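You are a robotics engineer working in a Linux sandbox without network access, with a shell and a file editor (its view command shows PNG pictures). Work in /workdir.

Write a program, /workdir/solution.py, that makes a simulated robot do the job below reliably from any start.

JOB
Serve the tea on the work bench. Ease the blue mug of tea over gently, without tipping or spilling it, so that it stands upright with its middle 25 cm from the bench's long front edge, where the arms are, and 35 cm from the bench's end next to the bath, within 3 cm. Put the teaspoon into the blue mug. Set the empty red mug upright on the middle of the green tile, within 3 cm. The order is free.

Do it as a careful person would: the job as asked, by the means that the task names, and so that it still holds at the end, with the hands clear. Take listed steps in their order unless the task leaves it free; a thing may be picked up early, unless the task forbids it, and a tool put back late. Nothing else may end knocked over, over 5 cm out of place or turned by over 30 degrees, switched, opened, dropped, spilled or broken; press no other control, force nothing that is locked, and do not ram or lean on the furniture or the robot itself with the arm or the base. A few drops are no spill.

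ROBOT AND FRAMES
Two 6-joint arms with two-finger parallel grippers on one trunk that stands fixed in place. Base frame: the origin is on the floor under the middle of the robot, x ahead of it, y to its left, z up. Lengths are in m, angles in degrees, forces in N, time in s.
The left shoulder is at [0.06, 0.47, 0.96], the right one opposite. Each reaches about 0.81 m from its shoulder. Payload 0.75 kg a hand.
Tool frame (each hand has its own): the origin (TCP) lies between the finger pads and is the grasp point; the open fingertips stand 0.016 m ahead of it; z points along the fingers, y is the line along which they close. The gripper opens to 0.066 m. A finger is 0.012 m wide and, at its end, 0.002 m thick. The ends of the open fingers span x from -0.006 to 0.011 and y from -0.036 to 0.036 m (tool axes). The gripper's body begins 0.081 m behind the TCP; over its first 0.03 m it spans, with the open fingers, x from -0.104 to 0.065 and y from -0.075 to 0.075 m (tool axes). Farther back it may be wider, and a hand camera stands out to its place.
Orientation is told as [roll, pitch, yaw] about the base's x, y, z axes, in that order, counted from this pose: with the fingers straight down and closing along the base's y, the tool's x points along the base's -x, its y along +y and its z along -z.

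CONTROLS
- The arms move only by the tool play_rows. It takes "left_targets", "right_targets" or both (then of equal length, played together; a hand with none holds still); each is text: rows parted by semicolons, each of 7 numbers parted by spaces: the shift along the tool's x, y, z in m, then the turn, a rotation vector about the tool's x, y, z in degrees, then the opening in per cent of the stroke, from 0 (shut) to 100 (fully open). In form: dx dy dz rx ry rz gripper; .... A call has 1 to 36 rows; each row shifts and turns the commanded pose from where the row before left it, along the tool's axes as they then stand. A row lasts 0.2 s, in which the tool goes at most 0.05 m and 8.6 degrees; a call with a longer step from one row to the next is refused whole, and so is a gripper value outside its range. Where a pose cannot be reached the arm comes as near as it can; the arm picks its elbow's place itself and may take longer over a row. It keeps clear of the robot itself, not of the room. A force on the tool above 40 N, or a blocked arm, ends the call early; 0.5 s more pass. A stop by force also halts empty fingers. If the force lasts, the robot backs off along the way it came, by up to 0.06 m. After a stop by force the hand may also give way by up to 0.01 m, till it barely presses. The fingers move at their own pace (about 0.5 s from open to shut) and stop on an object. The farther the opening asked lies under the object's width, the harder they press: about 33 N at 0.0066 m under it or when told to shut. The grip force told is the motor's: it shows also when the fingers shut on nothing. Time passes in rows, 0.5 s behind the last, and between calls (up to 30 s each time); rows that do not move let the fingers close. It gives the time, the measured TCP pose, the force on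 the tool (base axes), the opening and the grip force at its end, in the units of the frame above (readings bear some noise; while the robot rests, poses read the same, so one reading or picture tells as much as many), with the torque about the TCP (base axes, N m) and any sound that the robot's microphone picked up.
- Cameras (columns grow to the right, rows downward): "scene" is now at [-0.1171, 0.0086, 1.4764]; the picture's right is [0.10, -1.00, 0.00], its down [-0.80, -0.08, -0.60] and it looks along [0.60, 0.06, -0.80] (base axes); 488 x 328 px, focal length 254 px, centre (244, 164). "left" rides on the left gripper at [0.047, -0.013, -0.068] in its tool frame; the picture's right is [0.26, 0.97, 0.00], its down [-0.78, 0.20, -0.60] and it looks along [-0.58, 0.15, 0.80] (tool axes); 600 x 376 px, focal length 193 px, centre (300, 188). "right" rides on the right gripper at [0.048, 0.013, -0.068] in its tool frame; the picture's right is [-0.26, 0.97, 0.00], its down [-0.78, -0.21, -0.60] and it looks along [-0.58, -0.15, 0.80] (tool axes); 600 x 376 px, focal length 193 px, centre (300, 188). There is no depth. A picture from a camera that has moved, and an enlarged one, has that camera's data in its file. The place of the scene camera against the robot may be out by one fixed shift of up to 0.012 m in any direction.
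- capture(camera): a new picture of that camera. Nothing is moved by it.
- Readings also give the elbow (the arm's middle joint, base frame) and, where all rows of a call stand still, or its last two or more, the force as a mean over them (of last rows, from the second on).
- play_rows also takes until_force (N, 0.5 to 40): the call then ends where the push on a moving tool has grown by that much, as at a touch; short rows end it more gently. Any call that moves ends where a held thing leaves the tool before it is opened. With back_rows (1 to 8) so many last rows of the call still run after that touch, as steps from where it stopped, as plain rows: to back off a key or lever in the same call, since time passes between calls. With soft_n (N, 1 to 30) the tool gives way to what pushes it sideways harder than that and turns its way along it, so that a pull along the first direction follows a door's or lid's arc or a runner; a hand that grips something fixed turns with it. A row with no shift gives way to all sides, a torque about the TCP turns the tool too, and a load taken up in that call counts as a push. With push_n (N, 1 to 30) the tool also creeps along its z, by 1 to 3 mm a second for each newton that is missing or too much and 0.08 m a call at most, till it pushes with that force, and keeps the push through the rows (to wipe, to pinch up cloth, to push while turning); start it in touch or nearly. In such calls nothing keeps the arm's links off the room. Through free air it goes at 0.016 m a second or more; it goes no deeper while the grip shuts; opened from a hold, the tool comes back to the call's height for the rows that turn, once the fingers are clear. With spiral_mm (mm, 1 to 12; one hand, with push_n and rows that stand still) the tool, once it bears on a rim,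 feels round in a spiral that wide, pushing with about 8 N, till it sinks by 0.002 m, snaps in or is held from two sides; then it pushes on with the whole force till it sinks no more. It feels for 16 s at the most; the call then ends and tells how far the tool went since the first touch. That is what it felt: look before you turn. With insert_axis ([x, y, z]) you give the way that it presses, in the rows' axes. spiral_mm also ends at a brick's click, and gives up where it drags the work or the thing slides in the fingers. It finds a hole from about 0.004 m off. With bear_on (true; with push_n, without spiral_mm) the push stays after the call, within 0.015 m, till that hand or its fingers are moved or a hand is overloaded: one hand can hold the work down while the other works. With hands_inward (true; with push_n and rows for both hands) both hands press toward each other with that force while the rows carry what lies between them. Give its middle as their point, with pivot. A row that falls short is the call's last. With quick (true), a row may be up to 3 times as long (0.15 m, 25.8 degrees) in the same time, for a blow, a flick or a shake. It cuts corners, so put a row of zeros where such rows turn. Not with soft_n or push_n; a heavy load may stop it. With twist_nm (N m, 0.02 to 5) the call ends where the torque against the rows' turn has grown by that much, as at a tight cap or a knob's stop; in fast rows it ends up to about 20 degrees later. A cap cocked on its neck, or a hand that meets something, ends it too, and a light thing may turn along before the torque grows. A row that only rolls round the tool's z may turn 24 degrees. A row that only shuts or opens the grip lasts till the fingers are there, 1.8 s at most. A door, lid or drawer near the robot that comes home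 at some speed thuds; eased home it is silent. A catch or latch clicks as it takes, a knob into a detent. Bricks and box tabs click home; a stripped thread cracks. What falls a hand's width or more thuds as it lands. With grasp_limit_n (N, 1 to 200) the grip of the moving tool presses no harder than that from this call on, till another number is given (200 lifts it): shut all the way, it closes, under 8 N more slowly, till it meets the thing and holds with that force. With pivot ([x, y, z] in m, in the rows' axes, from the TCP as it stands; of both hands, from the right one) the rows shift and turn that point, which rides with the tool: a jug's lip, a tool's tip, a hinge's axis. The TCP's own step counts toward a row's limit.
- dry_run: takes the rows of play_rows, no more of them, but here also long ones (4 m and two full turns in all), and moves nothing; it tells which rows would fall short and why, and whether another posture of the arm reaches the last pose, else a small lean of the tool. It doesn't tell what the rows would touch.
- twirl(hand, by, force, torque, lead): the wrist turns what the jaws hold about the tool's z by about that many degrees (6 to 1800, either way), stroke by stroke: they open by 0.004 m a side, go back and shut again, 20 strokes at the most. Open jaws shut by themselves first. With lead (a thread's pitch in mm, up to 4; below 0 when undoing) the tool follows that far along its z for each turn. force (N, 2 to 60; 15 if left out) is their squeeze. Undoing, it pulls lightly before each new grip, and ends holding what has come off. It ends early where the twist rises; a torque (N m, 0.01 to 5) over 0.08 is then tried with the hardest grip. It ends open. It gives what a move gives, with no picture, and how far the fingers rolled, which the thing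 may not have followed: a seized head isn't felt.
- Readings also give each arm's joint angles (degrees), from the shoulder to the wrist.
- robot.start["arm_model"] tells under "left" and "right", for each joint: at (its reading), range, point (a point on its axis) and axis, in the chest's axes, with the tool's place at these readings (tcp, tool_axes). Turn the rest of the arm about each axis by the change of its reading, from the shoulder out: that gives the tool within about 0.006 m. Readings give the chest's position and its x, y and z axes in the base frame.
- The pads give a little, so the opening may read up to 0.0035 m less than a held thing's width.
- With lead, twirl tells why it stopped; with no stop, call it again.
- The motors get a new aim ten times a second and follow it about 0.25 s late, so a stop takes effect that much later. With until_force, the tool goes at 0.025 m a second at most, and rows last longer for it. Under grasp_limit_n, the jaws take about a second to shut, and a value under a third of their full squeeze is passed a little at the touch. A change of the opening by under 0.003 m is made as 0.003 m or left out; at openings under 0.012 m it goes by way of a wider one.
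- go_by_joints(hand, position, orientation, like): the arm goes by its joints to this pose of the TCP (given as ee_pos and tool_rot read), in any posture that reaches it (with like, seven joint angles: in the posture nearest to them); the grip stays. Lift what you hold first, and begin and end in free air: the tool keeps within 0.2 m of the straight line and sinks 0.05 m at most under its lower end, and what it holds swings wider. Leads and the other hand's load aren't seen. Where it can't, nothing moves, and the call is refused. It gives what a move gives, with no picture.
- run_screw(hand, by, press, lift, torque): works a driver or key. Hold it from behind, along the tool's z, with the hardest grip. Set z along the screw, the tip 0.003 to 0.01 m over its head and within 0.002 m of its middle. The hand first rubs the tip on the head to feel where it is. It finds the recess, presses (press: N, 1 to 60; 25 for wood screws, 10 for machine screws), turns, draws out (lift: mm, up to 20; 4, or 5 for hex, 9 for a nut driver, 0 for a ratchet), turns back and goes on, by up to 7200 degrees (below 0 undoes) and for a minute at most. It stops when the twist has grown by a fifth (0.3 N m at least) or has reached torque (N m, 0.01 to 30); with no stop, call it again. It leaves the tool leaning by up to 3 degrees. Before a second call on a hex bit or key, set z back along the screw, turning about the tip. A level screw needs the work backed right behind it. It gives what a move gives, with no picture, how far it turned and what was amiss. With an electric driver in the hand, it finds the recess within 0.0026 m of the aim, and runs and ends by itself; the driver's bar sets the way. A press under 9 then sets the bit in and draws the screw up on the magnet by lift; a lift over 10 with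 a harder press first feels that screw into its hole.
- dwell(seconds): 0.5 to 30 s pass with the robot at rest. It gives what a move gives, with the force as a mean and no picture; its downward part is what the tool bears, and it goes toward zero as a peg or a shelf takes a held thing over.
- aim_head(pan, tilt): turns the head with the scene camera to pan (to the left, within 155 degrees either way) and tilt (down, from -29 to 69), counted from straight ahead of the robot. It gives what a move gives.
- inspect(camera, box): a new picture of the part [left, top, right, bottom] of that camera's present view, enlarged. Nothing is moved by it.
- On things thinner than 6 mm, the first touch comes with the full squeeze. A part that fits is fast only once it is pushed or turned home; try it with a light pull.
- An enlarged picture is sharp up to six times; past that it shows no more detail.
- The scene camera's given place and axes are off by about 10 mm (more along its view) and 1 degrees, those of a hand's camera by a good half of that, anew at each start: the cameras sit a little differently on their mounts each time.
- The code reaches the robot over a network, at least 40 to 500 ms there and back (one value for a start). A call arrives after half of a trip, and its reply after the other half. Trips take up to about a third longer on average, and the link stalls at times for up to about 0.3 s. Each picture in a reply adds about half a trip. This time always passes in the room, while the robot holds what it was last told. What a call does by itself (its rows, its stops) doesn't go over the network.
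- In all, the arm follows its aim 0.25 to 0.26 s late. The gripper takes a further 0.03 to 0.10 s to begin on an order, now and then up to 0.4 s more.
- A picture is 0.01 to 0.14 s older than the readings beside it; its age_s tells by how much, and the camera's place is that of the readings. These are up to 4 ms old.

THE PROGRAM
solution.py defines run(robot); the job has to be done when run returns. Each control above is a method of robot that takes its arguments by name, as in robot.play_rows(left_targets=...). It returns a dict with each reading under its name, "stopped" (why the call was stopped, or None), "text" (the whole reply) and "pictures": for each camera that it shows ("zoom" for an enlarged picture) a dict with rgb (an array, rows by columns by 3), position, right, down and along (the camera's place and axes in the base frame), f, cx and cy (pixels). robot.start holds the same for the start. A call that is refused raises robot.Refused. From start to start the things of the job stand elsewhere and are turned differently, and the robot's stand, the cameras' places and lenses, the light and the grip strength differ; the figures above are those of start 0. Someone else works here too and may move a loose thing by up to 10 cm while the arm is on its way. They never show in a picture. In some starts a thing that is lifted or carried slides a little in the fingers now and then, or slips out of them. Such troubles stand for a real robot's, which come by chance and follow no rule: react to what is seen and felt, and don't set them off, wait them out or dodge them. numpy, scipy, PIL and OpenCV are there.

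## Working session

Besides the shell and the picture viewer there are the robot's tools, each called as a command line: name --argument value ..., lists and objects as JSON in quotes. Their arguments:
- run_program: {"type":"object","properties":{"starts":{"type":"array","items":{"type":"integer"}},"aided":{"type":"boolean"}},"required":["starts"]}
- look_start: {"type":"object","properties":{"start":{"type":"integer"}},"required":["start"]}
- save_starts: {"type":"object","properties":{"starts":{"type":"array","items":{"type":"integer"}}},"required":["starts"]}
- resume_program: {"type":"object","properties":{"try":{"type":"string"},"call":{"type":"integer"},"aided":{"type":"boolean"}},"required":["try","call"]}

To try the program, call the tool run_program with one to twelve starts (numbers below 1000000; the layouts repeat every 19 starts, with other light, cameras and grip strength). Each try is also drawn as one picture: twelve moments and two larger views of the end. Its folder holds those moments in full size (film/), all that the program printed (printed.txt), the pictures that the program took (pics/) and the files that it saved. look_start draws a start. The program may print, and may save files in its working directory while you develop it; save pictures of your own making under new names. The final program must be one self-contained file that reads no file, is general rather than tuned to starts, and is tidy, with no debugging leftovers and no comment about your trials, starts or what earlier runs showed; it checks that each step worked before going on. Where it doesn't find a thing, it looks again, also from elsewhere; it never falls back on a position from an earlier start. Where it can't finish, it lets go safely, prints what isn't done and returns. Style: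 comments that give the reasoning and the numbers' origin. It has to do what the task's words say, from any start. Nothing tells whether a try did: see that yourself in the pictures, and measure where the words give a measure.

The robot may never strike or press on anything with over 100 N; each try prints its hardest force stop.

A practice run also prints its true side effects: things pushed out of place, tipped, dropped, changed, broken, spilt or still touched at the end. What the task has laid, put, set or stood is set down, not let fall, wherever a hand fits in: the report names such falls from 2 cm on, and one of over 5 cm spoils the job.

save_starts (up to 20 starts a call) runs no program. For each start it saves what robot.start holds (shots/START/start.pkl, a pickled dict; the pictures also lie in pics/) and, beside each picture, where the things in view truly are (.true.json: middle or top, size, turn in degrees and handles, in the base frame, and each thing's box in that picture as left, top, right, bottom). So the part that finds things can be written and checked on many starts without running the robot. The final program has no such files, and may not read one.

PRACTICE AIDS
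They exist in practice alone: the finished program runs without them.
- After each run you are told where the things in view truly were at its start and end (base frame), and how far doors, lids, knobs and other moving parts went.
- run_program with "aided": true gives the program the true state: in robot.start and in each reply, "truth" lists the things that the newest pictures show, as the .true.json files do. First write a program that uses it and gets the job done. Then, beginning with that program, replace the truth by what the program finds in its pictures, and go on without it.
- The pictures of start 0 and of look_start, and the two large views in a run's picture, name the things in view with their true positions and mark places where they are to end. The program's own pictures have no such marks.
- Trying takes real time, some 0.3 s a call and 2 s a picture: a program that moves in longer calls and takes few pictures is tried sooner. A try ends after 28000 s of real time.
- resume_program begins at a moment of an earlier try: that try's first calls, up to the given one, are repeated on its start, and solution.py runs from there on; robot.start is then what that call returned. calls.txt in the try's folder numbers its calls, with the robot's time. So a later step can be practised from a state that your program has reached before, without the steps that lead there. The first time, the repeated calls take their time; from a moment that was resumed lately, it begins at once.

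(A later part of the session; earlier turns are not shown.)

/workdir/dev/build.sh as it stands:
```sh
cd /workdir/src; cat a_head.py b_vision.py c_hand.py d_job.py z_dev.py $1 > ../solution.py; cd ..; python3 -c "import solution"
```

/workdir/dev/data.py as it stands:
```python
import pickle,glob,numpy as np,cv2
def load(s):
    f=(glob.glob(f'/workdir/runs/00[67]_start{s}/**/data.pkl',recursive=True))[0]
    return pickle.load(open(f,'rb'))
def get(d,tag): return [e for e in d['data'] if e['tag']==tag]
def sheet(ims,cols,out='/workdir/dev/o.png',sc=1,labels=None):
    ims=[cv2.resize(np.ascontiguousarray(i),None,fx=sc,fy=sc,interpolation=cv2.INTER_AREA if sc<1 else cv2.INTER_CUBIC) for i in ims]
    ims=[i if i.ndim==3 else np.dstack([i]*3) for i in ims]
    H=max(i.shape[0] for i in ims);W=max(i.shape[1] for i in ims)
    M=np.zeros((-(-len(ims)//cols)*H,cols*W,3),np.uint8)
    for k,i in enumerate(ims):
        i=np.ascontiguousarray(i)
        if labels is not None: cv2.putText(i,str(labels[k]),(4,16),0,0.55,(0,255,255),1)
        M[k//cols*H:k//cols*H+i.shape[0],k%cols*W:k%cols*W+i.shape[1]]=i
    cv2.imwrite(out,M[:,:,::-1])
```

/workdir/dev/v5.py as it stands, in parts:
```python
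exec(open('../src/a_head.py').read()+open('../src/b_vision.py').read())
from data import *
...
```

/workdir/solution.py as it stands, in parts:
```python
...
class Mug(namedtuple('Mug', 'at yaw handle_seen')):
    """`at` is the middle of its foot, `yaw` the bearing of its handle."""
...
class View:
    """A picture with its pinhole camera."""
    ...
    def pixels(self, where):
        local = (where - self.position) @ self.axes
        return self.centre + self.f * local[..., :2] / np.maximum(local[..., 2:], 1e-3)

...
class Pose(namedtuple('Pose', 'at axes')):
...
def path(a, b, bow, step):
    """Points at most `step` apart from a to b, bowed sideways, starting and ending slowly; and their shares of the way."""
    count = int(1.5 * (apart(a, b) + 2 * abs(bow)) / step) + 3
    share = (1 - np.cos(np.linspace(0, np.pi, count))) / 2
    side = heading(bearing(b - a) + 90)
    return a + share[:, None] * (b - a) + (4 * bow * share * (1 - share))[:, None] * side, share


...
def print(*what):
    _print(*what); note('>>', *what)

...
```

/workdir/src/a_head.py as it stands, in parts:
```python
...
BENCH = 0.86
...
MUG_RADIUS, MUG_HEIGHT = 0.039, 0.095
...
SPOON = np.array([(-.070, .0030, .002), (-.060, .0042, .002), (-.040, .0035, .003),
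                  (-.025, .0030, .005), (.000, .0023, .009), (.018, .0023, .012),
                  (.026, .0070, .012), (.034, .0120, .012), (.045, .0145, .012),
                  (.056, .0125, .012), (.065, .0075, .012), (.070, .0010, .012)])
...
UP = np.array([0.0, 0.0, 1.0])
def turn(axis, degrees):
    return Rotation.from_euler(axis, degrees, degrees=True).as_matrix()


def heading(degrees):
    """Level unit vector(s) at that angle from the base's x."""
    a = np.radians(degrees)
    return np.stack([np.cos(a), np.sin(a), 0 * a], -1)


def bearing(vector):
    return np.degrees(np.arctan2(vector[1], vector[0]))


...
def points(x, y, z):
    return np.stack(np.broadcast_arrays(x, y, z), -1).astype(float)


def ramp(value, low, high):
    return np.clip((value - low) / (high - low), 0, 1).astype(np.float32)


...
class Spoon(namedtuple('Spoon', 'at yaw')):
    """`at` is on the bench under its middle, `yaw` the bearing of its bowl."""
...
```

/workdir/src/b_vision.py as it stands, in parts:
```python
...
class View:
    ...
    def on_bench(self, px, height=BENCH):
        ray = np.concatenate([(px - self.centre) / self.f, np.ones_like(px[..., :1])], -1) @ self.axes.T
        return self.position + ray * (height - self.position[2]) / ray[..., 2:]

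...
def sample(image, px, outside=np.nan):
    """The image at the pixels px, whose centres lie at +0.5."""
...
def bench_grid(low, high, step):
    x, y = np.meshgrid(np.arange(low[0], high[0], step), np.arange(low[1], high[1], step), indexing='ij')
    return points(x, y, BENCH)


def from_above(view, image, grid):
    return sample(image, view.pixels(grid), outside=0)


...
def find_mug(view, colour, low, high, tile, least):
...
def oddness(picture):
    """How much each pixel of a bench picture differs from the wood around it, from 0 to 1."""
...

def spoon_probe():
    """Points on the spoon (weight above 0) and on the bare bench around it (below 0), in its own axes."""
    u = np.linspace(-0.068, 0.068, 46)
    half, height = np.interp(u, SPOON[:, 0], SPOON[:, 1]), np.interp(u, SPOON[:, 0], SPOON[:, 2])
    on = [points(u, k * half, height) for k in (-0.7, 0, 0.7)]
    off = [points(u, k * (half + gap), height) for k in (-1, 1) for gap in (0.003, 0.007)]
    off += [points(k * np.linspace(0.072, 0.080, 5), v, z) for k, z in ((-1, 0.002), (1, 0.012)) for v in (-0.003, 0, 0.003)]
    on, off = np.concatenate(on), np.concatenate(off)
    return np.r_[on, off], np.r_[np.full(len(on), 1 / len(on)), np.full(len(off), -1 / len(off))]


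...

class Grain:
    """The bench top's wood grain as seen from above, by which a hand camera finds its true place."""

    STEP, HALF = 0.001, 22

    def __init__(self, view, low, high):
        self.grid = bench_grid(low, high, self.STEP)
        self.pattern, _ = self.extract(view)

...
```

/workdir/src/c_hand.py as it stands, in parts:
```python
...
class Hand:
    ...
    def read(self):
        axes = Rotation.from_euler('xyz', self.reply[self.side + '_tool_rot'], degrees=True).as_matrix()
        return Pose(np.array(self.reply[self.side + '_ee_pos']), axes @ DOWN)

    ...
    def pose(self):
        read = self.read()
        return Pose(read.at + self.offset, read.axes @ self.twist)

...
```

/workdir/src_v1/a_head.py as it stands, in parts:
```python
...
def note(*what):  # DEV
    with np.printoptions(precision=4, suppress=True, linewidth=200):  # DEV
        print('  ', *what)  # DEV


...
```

```bash
cd /workdir; for s in 2 4 5; do echo == $s; sed -n '/PLAN red/,/STATE/p' runs/013_start$s/log.txt | sed -n '1,/STATE/p' | grep -E "TRUE|rows|>>|left true" | cut -c1-140; done; grep "spoon \[" runs/013_start1/log.txt | head -12
```

```text
== 2
   left t 11.5 2 rows aim [0.3415 0.4593 1.0524] lag [-6.  0. -2.] [ 0.4  0.3 -0.2] F [-9.4, -1.4, -6.6] w 0.066 
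   left true [0.3389 0.4551 1.0486] offset [ 3.2 -4.7 -1.5] twist [-0.3  1.  -0.1]
   left t 13.8 2 rows aim [0.3408 0.4571 1.0275] lag [0. 1. 5.] [ 0.4 -0.6 -0.5] F [1.2, 0.7, 6.4] w 0.066 
   left true [0.3431 0.453  1.0297] offset [ 2.  -4.7 -2.4] twist [-0.4  1.1 -0.3]
   left t 16.1 2 rows aim [0.3386 0.4569 1.0071] lag [ 1. -0.  6.] [ 0.4 -0.8 -0.1] F [0.3, 1.7, 6.8] w 0.066 
   left true [0.3412 0.4515 1.0111] offset [ 2.  -4.9 -2.4] twist [-0.2  1.2 -0.1]
   left t 18.5 2 rows aim [0.3448 0.4563 0.9814] lag [0. 0. 5.] [ 0.2 -0.7  0. ] F [0.2, 1.0, 7.0] w 0.0272 
   left t 20.8 8 rows aim [0.3565 0.4532 0.9391] lag [1. 0. 5.] [ 0.3 -0.5  0. ] F [0.5, 1.5, 6.9] w 0.0272 
   left t 22.3 3 rows aim [0.3565 0.4532 0.9391] lag [ 0. -1.  2.] [ 0.4 -0.5  0.1] F [-5.2, 1.4, -0.1] w 0.0 
   left t 23.4 2 rows aim [0.3565 0.4532 0.9391] lag [ 0. -1.  2.] [ 0.4 -0.5  0.1] F [-4.7, 1.2, 0.3] w 0.0 
   >> Setback: the red mug is not in the fingers
   left t 25.8 4 rows aim [0.3565 0.4532 0.9391] lag [ 0. -1.  2.] [ 0.4 -0.4  0.1] F [-4.2, -0.9, -2.1] w 0.024 
   left t 26.8 2 rows aim [0.3565 0.4532 0.9391] lag [ 0. -1.  2.] [ 0.4 -0.4  0.1] F [-3.5, 0.2, -1.7] w 0.024 
   left t 28.7 6 rows aim [0.3406 0.4554 1.0042] lag [-1. -1. -8.] [ 0.5  1.3 -0.3] F [1.5, -0.4, -9.6] w 0.024 
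   left t 29.8 2 rows aim [0.3396 0.4545 1.0524] lag [-0.  0. -8.] [0.5 1.  0.1] F [1.5, -0.2, -8.5] w 0.024 
   left t 31.3 4 rows aim [0.28 0.5  1.16] lag [ 0. -1. -2.] [ 0.8 -0.4  0.4] F [-8.7, -2.7, -10.6] w 0.066 
   TRUE mug (0.32, 0.366, 0.907) -179.0 0 [0.86, 0.955]
== 4
   left t 10.2 3 rows aim [0.2966 0.3989 1.051 ] lag [-4.  1. -1.] [ 0.3  0.1 -0.1] F [-9.7, 1.0, -6.1] w 0.0659 
   left true [0.2819 0.4028 1.0482] offset [-11.    2.7  -1.5] twist [0.9 1.1 0.3]
   left t 12.1 2 rows aim [0.2963 0.3996 1.0265] lag [-0.  0.  5.] [ 0.2 -0.8 -0.1] F [0.0, 1.6, 7.9] w 0.0659 
   left true [0.285  0.4028 1.03  ] offset [-11.3   3.1  -1.7] twist [0.8 1.2 0.2]
   left t 14.2 2 rows aim [0.2954 0.3997 1.0058] lag [0. 0. 5.] [ 0.2 -1.1 -0.2] F [-0.2, 0.5, 7.7] w 0.0659 
   TRUE mug (0.279, 0.348, 0.907) -180.0 0 [0.86, 0.955]
   left true [0.2843 0.4024 1.0087] offset [-11.5   2.7  -2. ] twist [0.9 1.2 0.1]
   left t 16.2 2 rows aim [0.3026 0.3901 0.9825] lag [1. 1. 5.] [ 0.3 -1.  -0.3] F [1.6, 1.4, 6.9] w 0.0281 
   left t 18.4 8 rows aim [0.3127 0.3845 0.9388] lag [ 1. -0.  5.] [ 0.4 -0.7 -0.4] F [0.9, 0.1, 7.2] w 0.0281 
   left t 19.8 3 rows aim [0.3127 0.3845 0.9388] lag [ 1. -1.  3.] [ 0.4 -0.8 -0.1] F [-3.5, 0.5, 0.7] w 0.0 
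   left t 20.8 2 rows aim [0.3127 0.3845 0.9388] lag [ 1. -1.  3.] [ 0.4 -0.7 -0.1] F [-3.2, 0.8, 2.2] w 0.0 
   >> Setback: the red mug is not in the fingers
   left t 22.5 4 rows aim [0.3127 0.3845 0.9388] lag [ 1. -1.  2.] [ 0.3 -0.7 -0. ] F [-3.6, 3.4, 0.6] w 0.0241 
   left t 23.5 2 rows aim [0.3127 0.3845 0.9388] lag [ 1. -1.  2.] [ 0.3 -0.6 -0. ] F [-3.2, 2.7, 1.6] w 0.0241 
   left t 25.3 6 rows aim [0.299  0.3907 1.0041] lag [-1. -1. -6.] [ 0.5  1.  -0.2] F [1.2, -0.9, -10.3] w 0.0241 
   left t 26.2 2 rows aim [0.2976 0.3899 1.052 ] lag [-1. -1. -7.] [ 0.4  0.9 -0.1] F [2.5, 0.7, -9.3] w 0.0241 
   left t 27.6 4 rows aim [0.28 0.5  1.16] lag [-4. -1.  0.] [ 0.9 -0.4  0.2] F [-8.0, -1.1, -12.2] w 0.0659 
   TRUE mug (0.287, 0.265, 0.907) -176.0 0 [0.86, 0.955]
== 5
   left t 15.7 2 rows aim [0.3811 0.2387 1.052 ] lag [-5.  2.  2.] [ 0.4  0.4 -0.1] F [-9.9, 6.9, -4.9] w 0.0659 
   left true [0.3831 0.256  1.0519] offset [ 6.6 15.4 -2.4] twist [1.1 0.1 1.3]
   left t 17.9 2 rows aim [0.3827 0.2395 1.0239] lag [-1. -1.  7.] [ 0.6 -0.5 -0. ] F [0.1, -1.7, 6.6] w 0.0659 
   left true [0.3868 0.2545 1.0288] offset [ 5.6 15.9 -2.6] twist [1.1 0.2 1.1]
   left t 20.1 2 rows aim [0.3833 0.2406 1.0048] lag [-0. -1.  6.] [ 0.5 -0.6  0.1] F [1.3, -0.5, 6.9] w 0.0659 
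   left true [0.3884 0.2562 1.0083] offset [ 5.4 16.2 -2.4] twist [1.  0.1 1.1]
   left t 22.5 2 rows aim [0.3876 0.2359 0.9822] lag [-0. -0.  6.] [ 0.5 -0.8 -0. ] F [1.0, -0.6, 6.0] w 0.0273 
   left t 24.8 8 rows aim [0.3967 0.2281 0.9383] lag [1. 1. 7.] [ 0.5 -1.  -0.3] F [1.1, 0.4, 5.6] w 0.0273 
   left t 26.1 3 rows aim [0.3967 0.2281 0.9383] lag [-0.  0.  5.] [ 0.2 -0.6 -0.2] F [-2.2, 3.7, 2.8] w 0.0 
   left t 27.1 2 rows aim [0.3967 0.2281 0.9383] lag [-0.  0.  4.] [ 0.3 -0.6 -0.1] F [-3.1, 2.9, 2.7] w 0.0 
   >> Setback: the red mug is not in the fingers
   left t 29.5 4 rows aim [0.3967 0.2281 0.9383] lag [0. 1. 4.] [ 0.2 -0.6 -0. ] F [-0.5, 1.3, -1.3] w 0.024 
   left t 30.6 2 rows aim [0.3967 0.2281 0.9383] lag [0. 1. 4.] [ 0.2 -0.6 -0. ] F [-0.1, 0.4, -0.5] w 0.024 
   left t 32.5 6 rows aim [0.3839 0.2388 1.0055] lag [ -2.  -0. -12.] [ 0.6  1.6 -0. ] F [-0.4, -1.9, -9.3] w 0.024 
   left t 33.5 2 rows aim [0.3814 0.2385 1.0524] lag [ -1.  -1. -12.] [ 0.4  1.2 -0. ] F [1.8, 0.0, -8.3] w 0.024 
   left t 35.8 8 rows aim [0.28 0.5  1.16] lag [ 2.  1. -9.] [1.1 1.1 0.3] F [2.8, 0.2, -6.9] w 0.0659 
   TRUE mug (0.273, 0.189, 0.907) 179.0 0 [0.86, 0.955]
   spoon [  0.3423  -0.2723 183.6842] score 0.76
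   spoon [  0.3427  -0.2722 183.5551] score 0.76
   spoon [  0.3423  -0.2722 183.5195] score 0.76
   spoon [  0.3438  -0.2716 182.8635] score 0.60
   spoon [  0.3468  -0.2711 182.8071] score 0.58
   spoon [  0.4215  -0.505  180.4078] score 0.47
   spoon [  0.3836  -0.4016 293.3938] score 0.15
   spoon [  0.4219  -0.5051 180.3761] score 0.47
   spoon [  0.3902  -0.4051 295.6765] score 0.16
   spoon [  0.4212  -0.5051 180.4615] score 0.47
   spoon [  0.3849  -0.4038 293.9078] score 0.15
   spoon [  0.4217  -0.505  180.4649] score 0.46
```

```bash
cd /workdir; ls runs/013_start4 | tr '\n' ' '; cat > dev/pk.py <<'E'
import sys,glob,pickle,numpy as np,cv2
sys.path.insert(0,'/workdir'); sys.path.insert(0,'/workdir/dev')
import solution as S
from data import sheet
S.note=lambda *a:None; S.keep=lambda *a,**k:None
def load(f):
    d=pickle.load(open(f,'rb'))
    for k,v in d.items():
        if isinstance(v,dict) and 'rgb' in v:
            w=S.View.__new__(S.View); w.__dict__=v; w.rgb=w.rgb.astype(np.float32); d[k]=w
    if 'mug' in d: d['mug']=S.Mug(*d['mug'])
    if 'pose' in d: d['pose']=S.Pose(*d['pose'])
    return d
def u8(v): return np.ascontiguousarray(np.clip(v.rgb,0,255).astype(np.uint8))
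def dots(im,px,c=(0,255,0),sc=1):
    for p in px.reshape(-1,2): cv2.circle(im,(int(p[0]*sc),int(p[1]*sc)),1,c,-1)
E
cd dev; python3 - <<'E'
from pk import *
ims=[];lab=[]
for f in sorted(glob.glob('../runs/013_*/held_*.pkl')):
    d=load(f); v=d['view']; p=d['pose']; im=u8(v); t=v.pixels(p.at+p.axes@d['tip']); dots(im,t)
    c=t.astype(int); im=np.pad(im,((150,150),(150,150),(0,0)))[c[1]:c[1]+250,c[0]+40:c[0]+260]
    ims.append(im); lab.append(f.split('/')[2][4:]); print(f,d['tip'].round(3),d['truth'], p.at.round(3))
for f in sorted(glob.glob('../runs/013_*/in_*.pkl')):
    d=load(f); ims.append(u8(d['view'])); lab.append(f.split('/')[2][4:])
sheet(ims,6,labels=lab)
E
```

```text
calls.txt confirm_blue_103.pkl confirm_blue_107.pkl confirm_blue_109.pkl confirm_red_012.pkl confirm_red_016.pkl confirm_red_018.pkl confirm_red_035.pkl confirm_red_039.pkl confirm_red_041.pkl confirm_spoon_071.pkl confirm_spoon_073.pkl film film.png held_084.pkl in_101.pkl in_135.pkl log.txt pics printed.txt solution.py survey_010.pkl survey_033.pkl survey_067.pkl survey_100.pkl survey_134.pkl ../runs/013_start1/held_089.pkl [-0.09   0.001  0.01 ] {'name': 'teaspoon', 'centre': [0.524, -0.126, 1.063], 'size': [0.14, 0.029, 0.014], 'yaw': -107.0, 'tilt': 76, 'foot_top_z': [0.993, 1.132], 'handles': [[0.525, -0.121, 1.081]]} [ 0.532 -0.128  1.077]
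../runs/013_start1/held_092.pkl [-0.09   0.001  0.01 ] {'name': 'teaspoon', 'centre': [0.51, -0.139, 1.055], 'size': [0.14, 0.029, 0.014], 'yaw': -114.0, 'tilt': 76, 'foot_top_z': [0.985, 1.125], 'handles': [[0.512, -0.134, 1.074]]} [ 0.512 -0.162  1.082]
../runs/013_start16/held_088.pkl [-0.091  0.002  0.011] {'name': 'teaspoon', 'centre': [0.471, -0.016, 1.067], 'size': [0.14, 0.029, 0.014], 'yaw': -90.0, 'tilt': 81, 'foot_top_z': [0.997, 1.138], 'handles': [[0.471, -0.013, 1.087]]} [ 0.48  -0.011  1.087]
../runs/013_start2/held_116.pkl [-0.086  0.002  0.012] {'name': 'teaspoon', 'centre': [0.48, -0.062, 1.058], 'size': [0.14, 0.029, 0.014], 'yaw': -109.0, 'tilt': 78, 'foot_top_z': [0.989, 1.128], 'handles': [[0.481, -0.057, 1.077]]} [ 0.479 -0.075  1.068]
../runs/013_start3/held_089.pkl [-0.087  0.001  0.011] {'name': 'teaspoon', 'centre': [0.515, -0.111, 1.045], 'size': [0.14, 0.029, 0.014], 'yaw': -108.0, 'tilt': 74, 'foot_top_z': [0.976, 1.114], 'handles': [[0.517, -0.106, 1.063]]} [ 0.524 -0.12   1.063]
../runs/013_start4/held_084.pkl [-0.089 -0.015  0.011] {'name': 'teaspoon', 'centre': [0.391, 0.151, 1.057], 'size': [0.14, 0.029, 0.014], 'yaw': -103.0, 'tilt': 76, 'foot_top_z': [0.987, 1.128], 'handles': [[0.392, 0.156, 1.076]]} [0.376 0.149 1.081]
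../runs/013_start5/held_113.pkl [-0.089  0.003  0.026] {'name': 'teaspoon', 'centre': [0.46, -0.064, 1.064], 'size': [0.14, 0.029, 0.014], 'yaw': -101.0, 'tilt': 72, 'foot_top_z': [0.995, 1.132], 'handles': [[0.461, -0.058, 1.082]]} [ 0.462 -0.051  1.087]
```

View /workdir/dev/o.png

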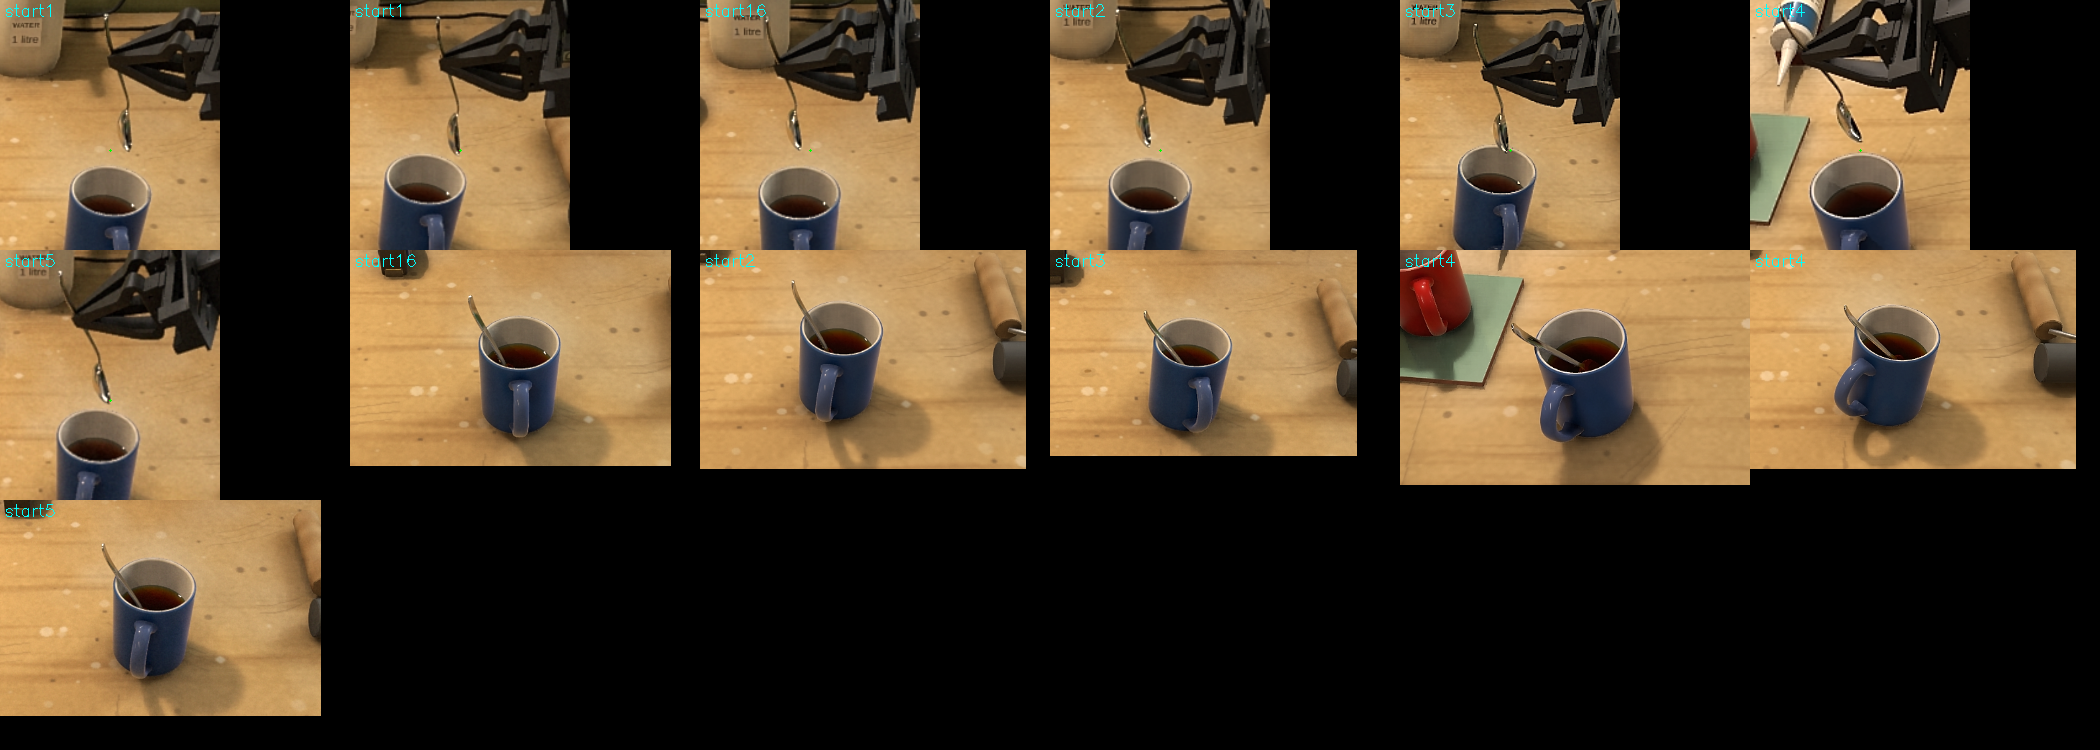

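```bash
cd /workdir; for s in 1 2 16; do echo == $s; sed -n '/PLAN spoon/,/STATE/p' runs/013_start$s/log.txt | sed -n '1,/STATE/p' | grep -E "TRUE tea|rows|>>|right true|grain|tip|spoon \[" | cut -c1-150 | sed -n '8,36p'; done
```

```text
== 1
   right t 130.0 2 rows aim [ 0.3683 -0.246   0.9218] lag [ 2. -1.  7.] [ 1.1  0.3 -0.2] F [3.6, 1.2, 6.7] w 0.0399 
   grain 69 of 71
   right true [ 0.3681 -0.2681  0.9283] offset [ -1.8 -20.6  -0.9] twist [ 1.1  0.2 -5.8]
   spoon [  0.3468  -0.2711 182.8071] score 0.58
   right t 132.9 5 rows aim [ 0.3675 -0.2481  0.8887] lag [ 2. -1.  8.] [0.8 0.1 0. ] F [2.5, 2.9, 7.6] w 0.0251 
   grain 26 of 28
   right true [ 0.368  -0.2695  0.8954] offset [ -1.6 -20.6  -1. ] twist [ 1.1 -0.1 -5.8]
   right t 135.4 3 rows aim [ 0.3667 -0.2487  0.8805] lag [ 2. -1.  8.] [0.7 0.4 0.2] F [2.6, 2.2, 6.7] w 0.0251 
   right t 139.8 23 rows aim [ 0.3667 -0.2487  0.8585] lag [ 3. -0. 17.] [0.7 0.5 0.3] F [1.2, 0.9, 0.7] w 0.0251 stopped in row 18 (right hand): the 
   right t 141.3 3 rows aim [ 0.3667 -0.2487  0.8757] lag [ 3. -0.  0.] [-0.1 -0.  -0. ] F [1.5, 0.3, -0.1] w 0.0065 
   right t 142.6 2 rows aim [ 0.3667 -0.2487  0.8757] lag [ 3. -0.  0.] [-0.1 -0.  -0. ] F [1.9, 1.0, -0.3] w 0.0065 
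   tip [-0.0905  0.0008  0.0099]
   right t 144.7 6 rows aim [ 0.3667 -0.2487  0.9157] lag [ -1.  -2. -11.] [-0.6 -1.3 -0. ] F [-1.9, -0.9, -10.2] w 0.0065 
   right t 147.2 8 rows aim [ 0.3702 -0.2469  1.0622] lag [  3.   1. -13.] [-0.6 -1.6 -0.2] F [-1.3, 0.6, -9.8] w 0.0065 
   right t 155.4 36 rows aim [ 0.47   -0.162   1.0737] lag [ 1. -2.  7.] [ 0.1  0.  -0.9] F [3.3, 1.1, 6.7] w 0.0065 
   right t 159.7 17 rows aim [ 0.5172 -0.1219  1.0791] lag [ 2. -3.  7.] [ 0.1  0.5 -1. ] F [3.1, 0.0, 5.7] w 0.0065 
   TRUE teaspoon (0.524, -0.126, 1.063) -106.0 76 [0.994, 1.133]
   grain 12 of 23
   right true [ 0.5321 -0.1282  1.0775] offset [13.2 -3.8 -8.6] twist [ 0.9  4.  -5.4]
   TRUE teaspoon (0.524, -0.126, 1.063) -107.0 76 [0.993, 1.132]
   right t 162.9 1 rows aim [ 0.5025 -0.1388  1.0868] lag [ 5.  1. -9.] [ 0.2 -0.3  0.4] F [13.0, 6.9, 0.7] w 0.0065 
   TRUE teaspoon (0.51, -0.139, 1.055) -114.0 76 [0.985, 1.125]
   grain 49 of 50
   right true [ 0.5115 -0.1623  1.0816] offset [  4.2 -24.4   3.6] twist [ 2.3  4.6 -2.9]
   right t 166.9 6 rows aim [ 0.5067 -0.1194  1.0583] lag [ 1. -2.  8.] [ 0.2  0.7 -0.6] F [4.1, 0.4, 6.4] w 0.0065 
   right t 168.4 3 rows aim [ 0.5102 -0.1163  1.0414] lag [ 2. -2.  5.] [ 0.2  0.4 -0.4] F [-4.9, -2.7, 3.0] w 0.0065 
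   right t 170.9 7 rows aim [ 0.5099 -0.1167  0.9897] lag [ 3. -0.  7.] [ 0.3  0.3 -0.5] F [4.0, 0.5, 5.6] w 0.0065 
   right t 173.4 8 rows aim [ 0.5082 -0.1182  0.9501] lag [ 4. -0. 10.] [-0.1  0.3 -0.5] F [3.1, 0.2, 7.7] w 0.0065 
   TRUE teaspoon (0.517, -0.12, 0.936) -111.0 75 [0.867, 1.005]
== 2
   right t 139.9 2 rows aim [ 0.2448 -0.0599  0.9296] lag [ 5.  1. -0.] [-0.  -0.5  0.7] F [0.9, 3.9, 6.0] w 0.0396 
   grain 126 of 128
   right true [ 0.2487 -0.0699  0.927 ] offset [ -0.8 -11.3  -2.1] twist [-0.3  3.   2.1]
   spoon [  0.2612  -0.0936 298.0109] score 0.72
   right t 142.5 5 rows aim [ 0.2478 -0.0656  0.8978] lag [ 3.  2. -0.] [-0.  -0.5  0.4] F [1.6, 5.1, 6.3] w 0.0254 
   grain 78 of 79
   right true [ 0.2506 -0.0752  0.8954] offset [ -0.4 -11.8  -2. ] twist [-0.3  2.9  1.8]
   right t 144.7 3 rows aim [ 0.2487 -0.0659  0.8895] lag [3. 2. 1.] [-0.  -0.5  0.6] F [0.9, 5.6, 7.4] w 0.0254 
   right t 148.2 23 rows aim [ 0.2487 -0.0659  0.8666] lag [ 3.  0. 11.] [ 0.  -0.4  0.4] F [3.1, 8.7, 2.8] w 0.0256 stopped in row 14 (right hand): t
   right t 149.7 3 rows aim [ 0.2487 -0.0659  0.8776] lag [ 3. -2. -0.] [ 0.5 -0.7 -0. ] F [-3.4, -5.9, -0.1] w 0.006 
   right t 150.8 2 rows aim [ 0.2487 -0.0659  0.8776] lag [ 3. -2. -0.] [ 0.5 -0.7 -0. ] F [-2.5, -6.0, 0.5] w 0.006 
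   tip [-0.086   0.0023  0.0118]
   right t 152.6 6 rows aim [ 0.2487 -0.0659  0.9176] lag [  2.  -5. -13.] [ 1.6 -1.9  0. ] F [-1.1, -3.8, -10.2] w 0.006 
   right t 154.9 8 rows aim [ 0.2492 -0.0631  1.0652] lag [  4.   0. -11.] [ 1.7 -1.6  0.1] F [-1.8, -5.4, -9.5] w 0.006 
   right t 159.0 17 rows aim [ 0.4628 -0.0657  1.0761] lag [  8.   2. -13.] [ 0.8 -1.9  1. ] F [17.9, 8.8, 0.3] w 0.0056 
   TRUE teaspoon (0.48, -0.061, 1.058) -108.0 78 [0.989, 1.128]
   grain 154 of 160
   right true [ 0.4795 -0.0747  1.0684] offset [  9.  -11.2   5.5] twist [ 1.2 -1.5  0.4]
   TRUE teaspoon (0.48, -0.062, 1.058) -109.0 78 [0.989, 1.128]
   right t 162.2 5 rows aim [ 0.4461 -0.0688  1.0569] lag [  8.   1. -13.] [ 0.4 -1.6  1.4] F [17.1, 9.7, -0.3] w 0.0056 
   right t 164.3 7 rows aim [ 0.4462 -0.0679  1.0017] lag [4. 0. 8.] [ 0.1  0.  -0. ] F [3.4, 0.9, 5.7] w 0.0056 
   right t 167.4 11 rows aim [ 0.4496 -0.0668  0.9469] lag [4. 0. 9.] [-0.2  0.2 -0.2] F [0.1, 0.3, 6.1] w 0.0056 
   TRUE teaspoon (0.467, -0.065, 0.951) -100.0 79 [0.881, 1.021]
   right t 169.3 4 rows aim [ 0.4496 -0.0668  0.9469] lag [ 5. -1.  9.] [-0.   0.2  0.4] F [-7.7, -2.9, 4.4] w 0.019 
   right t 170.4 2 rows aim [ 0.4496 -0.0668  0.9469] lag [ 5. -1.  9.] [-0.   0.2  0.3] F [-6.2, -3.1, 4.1] w 0.0192 
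   right t 172.3 6 rows aim [ 0.4423 -0.1273  0.9789] lag [  5.   2. -10.] [ 0.6 -1.1  0.8] F [14.3, 9.4, -4.8] w 0.0194 
   right t 173.6 3 rows aim [ 0.4476 -0.1257  1.0445] lag [  4.   0. -17.] [ 0.7 -1.4  1.9] F [-2.0, 0.7, -8.0] w 0.0194 
   right t 178.8 22 rows aim [ 0.28 -0.5   1.16] lag [ 8. -1. -2.] [-0.9  1.6 -0.1] F [0.2, 1.4, -10.0] w 0.0634 
   TRUE teaspoon (0.472, -0.058, 0.933) -107.0 72 [0.864, 1.001]
== 16
   right t 102.4 2 rows aim [ 0.3201 -0.1483  0.9282] lag [ 1.  1. -2.] [-0.   0.5  0.1] F [0.9, 2.0, 5.9] w 0.0395 
   grain 70 of 75
   right true [ 0.3294 -0.1367  0.9253] offset [ 8.5 10.8 -1.2] twist [0.5 0.2 0.7]
   spoon [  0.3083  -0.1271 157.1196] score 0.68
   right t 104.6 4 rows aim [ 0.3178 -0.1467  0.8981] lag [ 4. -1. -1.] [-0.2  0.2  0. ] F [2.8, 1.5, 4.6] w 0.0247 
   grain 40 of 45
   right true [ 0.3297 -0.1365  0.8953] offset [ 8.3 10.9 -1.8] twist [0.5 0.1 0.4]
   right t 106.6 3 rows aim [ 0.3153 -0.1452  0.89  ] lag [ 4. -1. -1.] [-0.1  0.1  0.2] F [2.2, 1.2, 5.3] w 0.0247 
   right t 110.9 23 rows aim [ 0.3153 -0.1452  0.868 ] lag [ 5. -0.  9.] [-0.1  0.1  0.3] F [-0.8, 0.5, 0.9] w 0.0251 stopped in row 18 (right hand): 
   right t 112.2 3 rows aim [ 0.3153 -0.1452  0.8766] lag [ 5. -0.  0.] [ 0.1 -0.   0.1] F [-3.6, -4.3, -1.2] w 0.0065 
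   right t 113.3 2 rows aim [ 0.3153 -0.1452  0.8766] lag [ 5. -0.  0.] [ 0.1 -0.   0.1] F [-3.7, -3.0, -0.3] w 0.0065 
   tip [-0.091   0.0017  0.0109]
   right t 115.2 6 rows aim [ 0.3153 -0.1452  0.9166] lag [  2.  -2. -12.] [-1.5 -0.8 -0.1] F [0.5, 1.2, -9.4] w 0.0065 
   right t 117.5 8 rows aim [ 0.3183 -0.143   1.0643] lag [  6.   1. -13.] [-1.2 -0.5  0.1] F [1.1, 0.7, -7.2] w 0.0065 
   right t 125.4 36 rows aim [ 0.4317 -0.0464  1.077 ] lag [ 2. -2.  6.] [ 0.1  0.  -1. ] F [-2.7, -1.9, 2.5] w 0.0061 
   right t 128.1 10 rows aim [ 0.4632 -0.0196  1.0805] lag [ 5. -2.  6.] [-0.1  0.6 -1. ] F [2.3, -0.5, 5.5] w 0.0061 
   TRUE teaspoon (0.471, -0.016, 1.068) -90.0 81 [0.997, 1.138]
   grain 115 of 119
   right true [ 0.48   -0.0106  1.0875] offset [11.7 11.4  0.7] twist [ 0.9 -0.6 -0.3]
   TRUE teaspoon (0.471, -0.016, 1.067) -90.0 81 [0.997, 1.138]
   right t 131.2 6 rows aim [ 0.4548 -0.0179  1.0467] lag [ 5. -3.  7.] [-0.2  0.7 -0.7] F [2.7, 0.2, 5.8] w 0.0061 
   right t 133.2 7 rows aim [ 0.4549 -0.0175  0.9907] lag [ 4. -2.  7.] [-0.   0.3 -0.4] F [3.0, 1.2, 4.3] w 0.0061 
   right t 135.5 8 rows aim [ 0.4563 -0.0179  0.9534] lag [5. 0. 7.] [-0.2  0.6 -0.2] F [0.2, -0.7, 5.6] w 0.0061 
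   TRUE teaspoon (0.465, -0.012, 0.943) -96.0 79 [0.873, 1.013]
   right t 138.4 4 rows aim [ 0.4563 -0.0179  0.9534] lag [5. 0. 7.] [-0.3  0.5  0.1] F [-2.0, -1.1, -0.9] w 0.0201 
   right t 139.5 2 rows aim [ 0.4563 -0.0179  0.9534] lag [5. 0. 7.] [-0.3  0.5  0.1] F [-2.7, -0.4, -1.4] w 0.0201 
   right t 141.4 6 rows aim [ 0.4536 -0.0782  0.9832] lag [  6.   2. -14.] [ 0.2 -1.   0.7] F [13.7, 9.2, -5.0] w 0.0201 
   right t 142.7 3 rows aim [ 0.4591 -0.0764  1.0493] lag [  5.   1. -19.] [ 0.5 -0.7  1.4] F [0.3, 2.2, -7.0] w 0.0201 
   right t 147.7 21 rows aim [ 0.28 -0.5   1.16] lag [ 5. -4. -6.] [-1.5  1.   0. ] F [1.9, 0.6, -7.3] w 0.0642 
```

```bash
cd /workdir; python3 - <<'E'
f='src/b_vision.py'; s=open(f).read()
a=s.index('def spoon_probe'); b=s.index('class Grain:')
s=s[:a]+'''def weighted(on, off):
    """A probe: points on a thing, whose weights add up to 1, and just off it, whose weights add up to -1."""
    on, off = np.concatenate(on), np.concatenate(off)
    return np.r_[on, off], np.r_[np.full(len(on), 1 / len(on)), np.full(len(off), -1 / len(off))]


def spoon_profile(first):
    u = np.arange(first, 0.069, 0.003)
    return u, np.interp(u, SPOON[:, 0], SPOON[:, 1]), np.interp(u, SPOON[:, 0], SPOON[:, 2])


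def best_match(odd, probe, weight, angles):
    """The score, place (m from the map's corner) and angle at which a probe best fits a map of 1 mm cells."""
    coarse = cv2.GaussianBlur(odd, (0, 0), 1.0)[::2, ::2]
    fits = []
    for angle in angles:
        kernel = np.zeros((91, 91), np.float32)
        np.add.at(kernel, tuple(np.rint((probe @ turn('z', angle).T)[:, :2].T / 0.002).astype(int) + 45), weight)
        match = cv2.matchTemplate(coarse, kernel, cv2.TM_CCORR)
        fits.append((match.max(), 0.002 * (np.array(np.unravel_index(match.argmax(), match.shape)) + 45), angle))
    return max(fits, key=lambda fit: fit[0])


def find_spoon(view, low, high):
    if np.any(high - low < 0.01):
        return None
    grid = bench_grid(low - 0.09, high + 0.09, 0.001) + 0.006 * UP
    odd = oddness(from_above(view, view.rgb, grid))
    u, half, height = spoon_profile(-0.067)
    ends = [points(k * np.linspace(0.072, 0.080, 5), v, z) for k, z in ((-1, 0.002), (1, 0.012)) for v in (-0.003, 0, 0.003)]
    probe, weight = weighted([points(u, k * half, height) for k in (-0.7, 0, 0.7)],
                             [points(u, k * (half + gap), height) for k in (-1, 1) for gap in (0.003, 0.007)] + ends)
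    _, place, yaw = best_match(odd, probe, weight, range(0, 360, 4))
    odd = cv2.GaussianBlur(odd, (0, 0), 0.8)

    def misfit(x):
        where = probe @ turn('z', x[2]).T + [x[0], x[1], BENCH]
        seen = view.on_bench(view.pixels(where), grid[0, 0, 2]) - grid[0, 0]
        return -weight @ sample(odd, seen[:, 1::-1] / 0.001 + 0.5, 0)

    start = np.r_[grid[0, 0, :2] + place, yaw]
    simplex = start + np.r_[np.zeros((1, 3)), np.diag([0.003, 0.003, 2])]
    fit = minimize(misfit, start, method='Nelder-Mead', options=dict(initial_simplex=simplex, xatol=1e-4, fatol=1e-4))
    note('spoon', fit.x, 'score %.2f' % -fit.fun)
    return Spoon(points(*fit.x[:2], BENCH), fit.x[2]) if -fit.fun > 0.45 else None


def find_hang(view, before, pose, hang):
    """How the held spoon hangs in the fingers: it is what `view` shows there and `before` does not."""
    along, up = np.meshgrid(np.arange(-0.11, 0.15, 0.001), np.arange(-0.15, 0.11, 0.001), indexing='ij')
    grid = points(-along, hang.tip[1], -up)
    now, then = (from_above(v, v.rgb, pose.at + grid @ pose.axes.T) + 15 for v in (view, before))
    odd = oddness(now / then * (View.WOOD + 15) - 15)
    u, half, top = spoon_profile(0.001)
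    bottom = top - 0.9 * (half - half.min())
    probe, weight = weighted([points(u, bottom + k * (top - bottom), 0) for k in (0.1, 0.5, 0.9)],
                             [points(u, edge + k * gap, 0) for edge, k in ((top, 1), (bottom, -1)) for gap in (0.005, 0.009)]
                             + [points(np.linspace(0.076, 0.086, 6), z, 0) for z in (0.005, 0.008, 0.011, 0.014)])
    score, place, angle = best_match(odd, probe, weight, range(-90, 20, 3))
    along, up, _ = np.r_[place, 0] + turn('z', angle) @ [0.07, 0.012, 0]
    seen = Hang(grid[0, 0] - [along, 0, up], -angle)
    note('hang', seen.tip, seen.droop, 'score %.2f' % score)
    return seen if score > 0.3 else None


def spoon_in(view, mug):
    """Whether a handle's thin streak runs from within the mug over its rim, at any bearing."""
    yaw, slope, run = np.meshgrid(np.arange(0, 360, 3), np.arange(0.25, 0.85, 0.06), np.linspace(-0.012, 0.028, 21), indexing='ij')
    px = view.pixels(mug.at + heading(yaw) * (0.033 + slope * run)[..., None] + UP * (MUG_HEIGHT + run)[..., None])
    along = px[..., -1:, :] - px[..., :1, :]
    across = along[..., ::-1] * [-1, 1] / np.linalg.norm(along, axis=-1, keepdims=True)
    level = np.log(view.rgb + 15)
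    left, right = (sample(level, px, 0) - sample(level, px + 6 * k * across, 0) for k in (-1, 1))
    streak = np.minimum(np.linalg.norm(left, axis=-1), np.linalg.norm(right, axis=-1))
    score = ramp(streak, 0.12, 0.35).mean(-1)
    note('spoon in', 'score %.2f' % score.max(), yaw[..., 0].flat[score.argmax()])
    return score.max() > 0.6


'''+s[b:]
open(f,'w').write(s)
f='src/a_head.py'; s=open(f).read()
s+='''

Hang = namedtuple('Hang', 'tip droop')
'''
open(f,'w').write(s)
E
sh dev/build.sh; cd dev; python3 - <<'E'
from pk import *
import time
ims=[];lab=[]
out=[]
S.note=lambda *a: out.append(' '.join(str(np.round(x,3)) if isinstance(x,np.ndarray) else str(x) for x in a))
for f in sorted(glob.glob('../runs/013_*/held_*.pkl')):
    d=load(f); v=d['view']; p=d['pose']; im=u8(v); t=v.pixels(p.at+p.axes@d['tip']); dots(im,t)
    n=int(f[-7:-4]); g=[x for x in sorted(glob.glob(f[:-12]+'survey_*.pkl')) if int(x[-7:-4])<n][-1]
    t0=time.time(); h=S.find_hang(v,load(g)['view'],p,S.Hang(d['tip'],5))
    print(f[8:],d['tip'].round(3),out[-1],'true tilt',d['truth']['tilt'],'%.2fs'%(time.time()-t0))
    if h: dots(im,v.pixels(p.at+p.axes@h.tip),(255,0,0))
    c=t.astype(int); im=np.pad(im,((150,150),(150,150),(0,0)))[c[1]+30:c[1]+190,c[0]+100:c[0]+200]
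    ims.append(im); lab.append(f.split('/')[2][4:])
sheet(ims,7,labels=lab,sc=2)
for f in sorted(glob.glob('../runs/013_*/survey_*.pkl')):
    v=load(f)['view']; m=S.find_mug(v,'blue',np.array([.3,-.3]),np.array([.6,.3]),None,.35)
    S.spoon_in(v,m); print(f[12:],out[-1])
E
```

```text
013_start1/held_089.pkl [-0.09   0.001  0.01 ] hang [-0.091  0.001 -0.009] 12 score 0.49 true tilt 76 0.07s
013_start1/held_092.pkl [-0.09   0.001  0.01 ] hang [-0.125  0.001  0.015] 6 score 0.38 true tilt 76 0.06s
013_start16/held_088.pkl [-0.091  0.002  0.011] hang [-0.115  0.002  0.021] 6 score 0.48 true tilt 81 0.06s
013_start2/held_116.pkl [-0.086  0.002  0.012] hang [-0.077  0.002  0.019] 12 score 0.48 true tilt 78 0.06s
013_start3/held_089.pkl [-0.087  0.001  0.011] hang [-0.089  0.001  0.011] 6 score 0.47 true tilt 74 0.06s
013_start4/held_084.pkl [-0.089 -0.015  0.011] hang [-0.077 -0.015  0.005] 12 score 0.60 true tilt 76 0.05s
013_start5/held_113.pkl [-0.089  0.003  0.026] hang [-0.117  0.003  0.035] 15 score 0.47 true tilt 72 0.05s
start1/survey_010.pkl spoon in score 0.79 201
start1/survey_043.pkl spoon in score 0.82 201
start1/survey_071.pkl spoon in score 0.85 183
start1/survey_108.pkl spoon in score 1.00 159
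start1/survey_121.pkl spoon in score 1.00 159
start1/survey_134.pkl spoon in score 1.00 159
start1/survey_147.pkl spoon in score 1.00 159
start1/survey_160.pkl spoon in score 1.00 159
start1/survey_173.pkl spoon in score 1.00 159
start16/survey_010.pkl spoon in score 0.97 225
start16/survey_041.pkl spoon in score 0.94 225
start16/survey_070.pkl spoon in score 0.88 201
start16/survey_103.pkl spoon in score 1.00 150
start2/survey_010.pkl spoon in score 0.99 231
start2/survey_033.pkl spoon in score 0.97 231
start2/survey_066.pkl spoon in score 0.97 231
start2/survey_099.pkl spoon in score 0.91 198
start2/survey_131.pkl spoon in score 1.00 144
start3/survey_010.pkl spoon in score 0.86 210
start3/survey_042.pkl spoon in score 0.87 210
start3/survey_072.pkl spoon in score 0.88 189
start3/survey_106.pkl spoon in score 1.00 141
start4/survey_010.pkl spoon in score 0.86 237
start4/survey_033.pkl spoon in score 0.87 237
start4/survey_067.pkl spoon in score 0.84 237
start4/survey_100.pkl spoon in score 1.00 168
start4/survey_134.pkl spoon in score 1.00 132
start5/survey_010.pkl spoon in score 0.92 165
start5/survey_033.pkl spoon in score 0.98 216
start5/survey_066.pkl spoon in score 0.99 213
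start5/survey_096.pkl spoon in score 0.97 198
start5/survey_128.pkl spoon in score 0.99 150
```

View /workdir/dev/o.png

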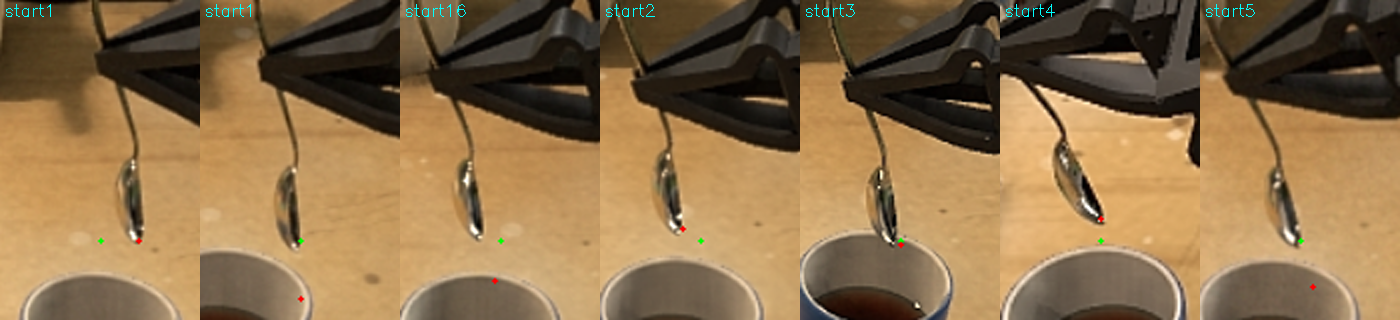

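```bash
cd /workdir/dev; python3 - <<'E'
from pk import *
ims=[];ims2=[]
for f in sorted(glob.glob('../runs/013_*/held_*.pkl'))[1:]:
    d=load(f); v=d['view']; p=d['pose']
    n=int(f[-7:-4]); g=[x for x in sorted(glob.glob(f[:-12]+'survey_*.pkl')) if int(x[-7:-4])<n][-1]; b=load(g)['view']
    along, up = np.meshgrid(np.arange(-0.11, 0.15, 0.001), np.arange(-0.15, 0.11, 0.001), indexing='ij')
    grid = S.points(-along, d['tip'][1], -up)
    now, then = (S.from_above(w, w.rgb, p.at + grid @ p.axes.T) + 15 for w in (v, b))
    r=now / then * (S.View.WOOD + 15) - 15
    ims.append(np.clip(r,0,255).astype(np.uint8)[90:,60:220]); ims2.append((255*S.oddness(r)).astype(np.uint8)[90:,60:220])
sheet(ims+ims2,6,sc=1.4)
E
```

```text
(no output)
```

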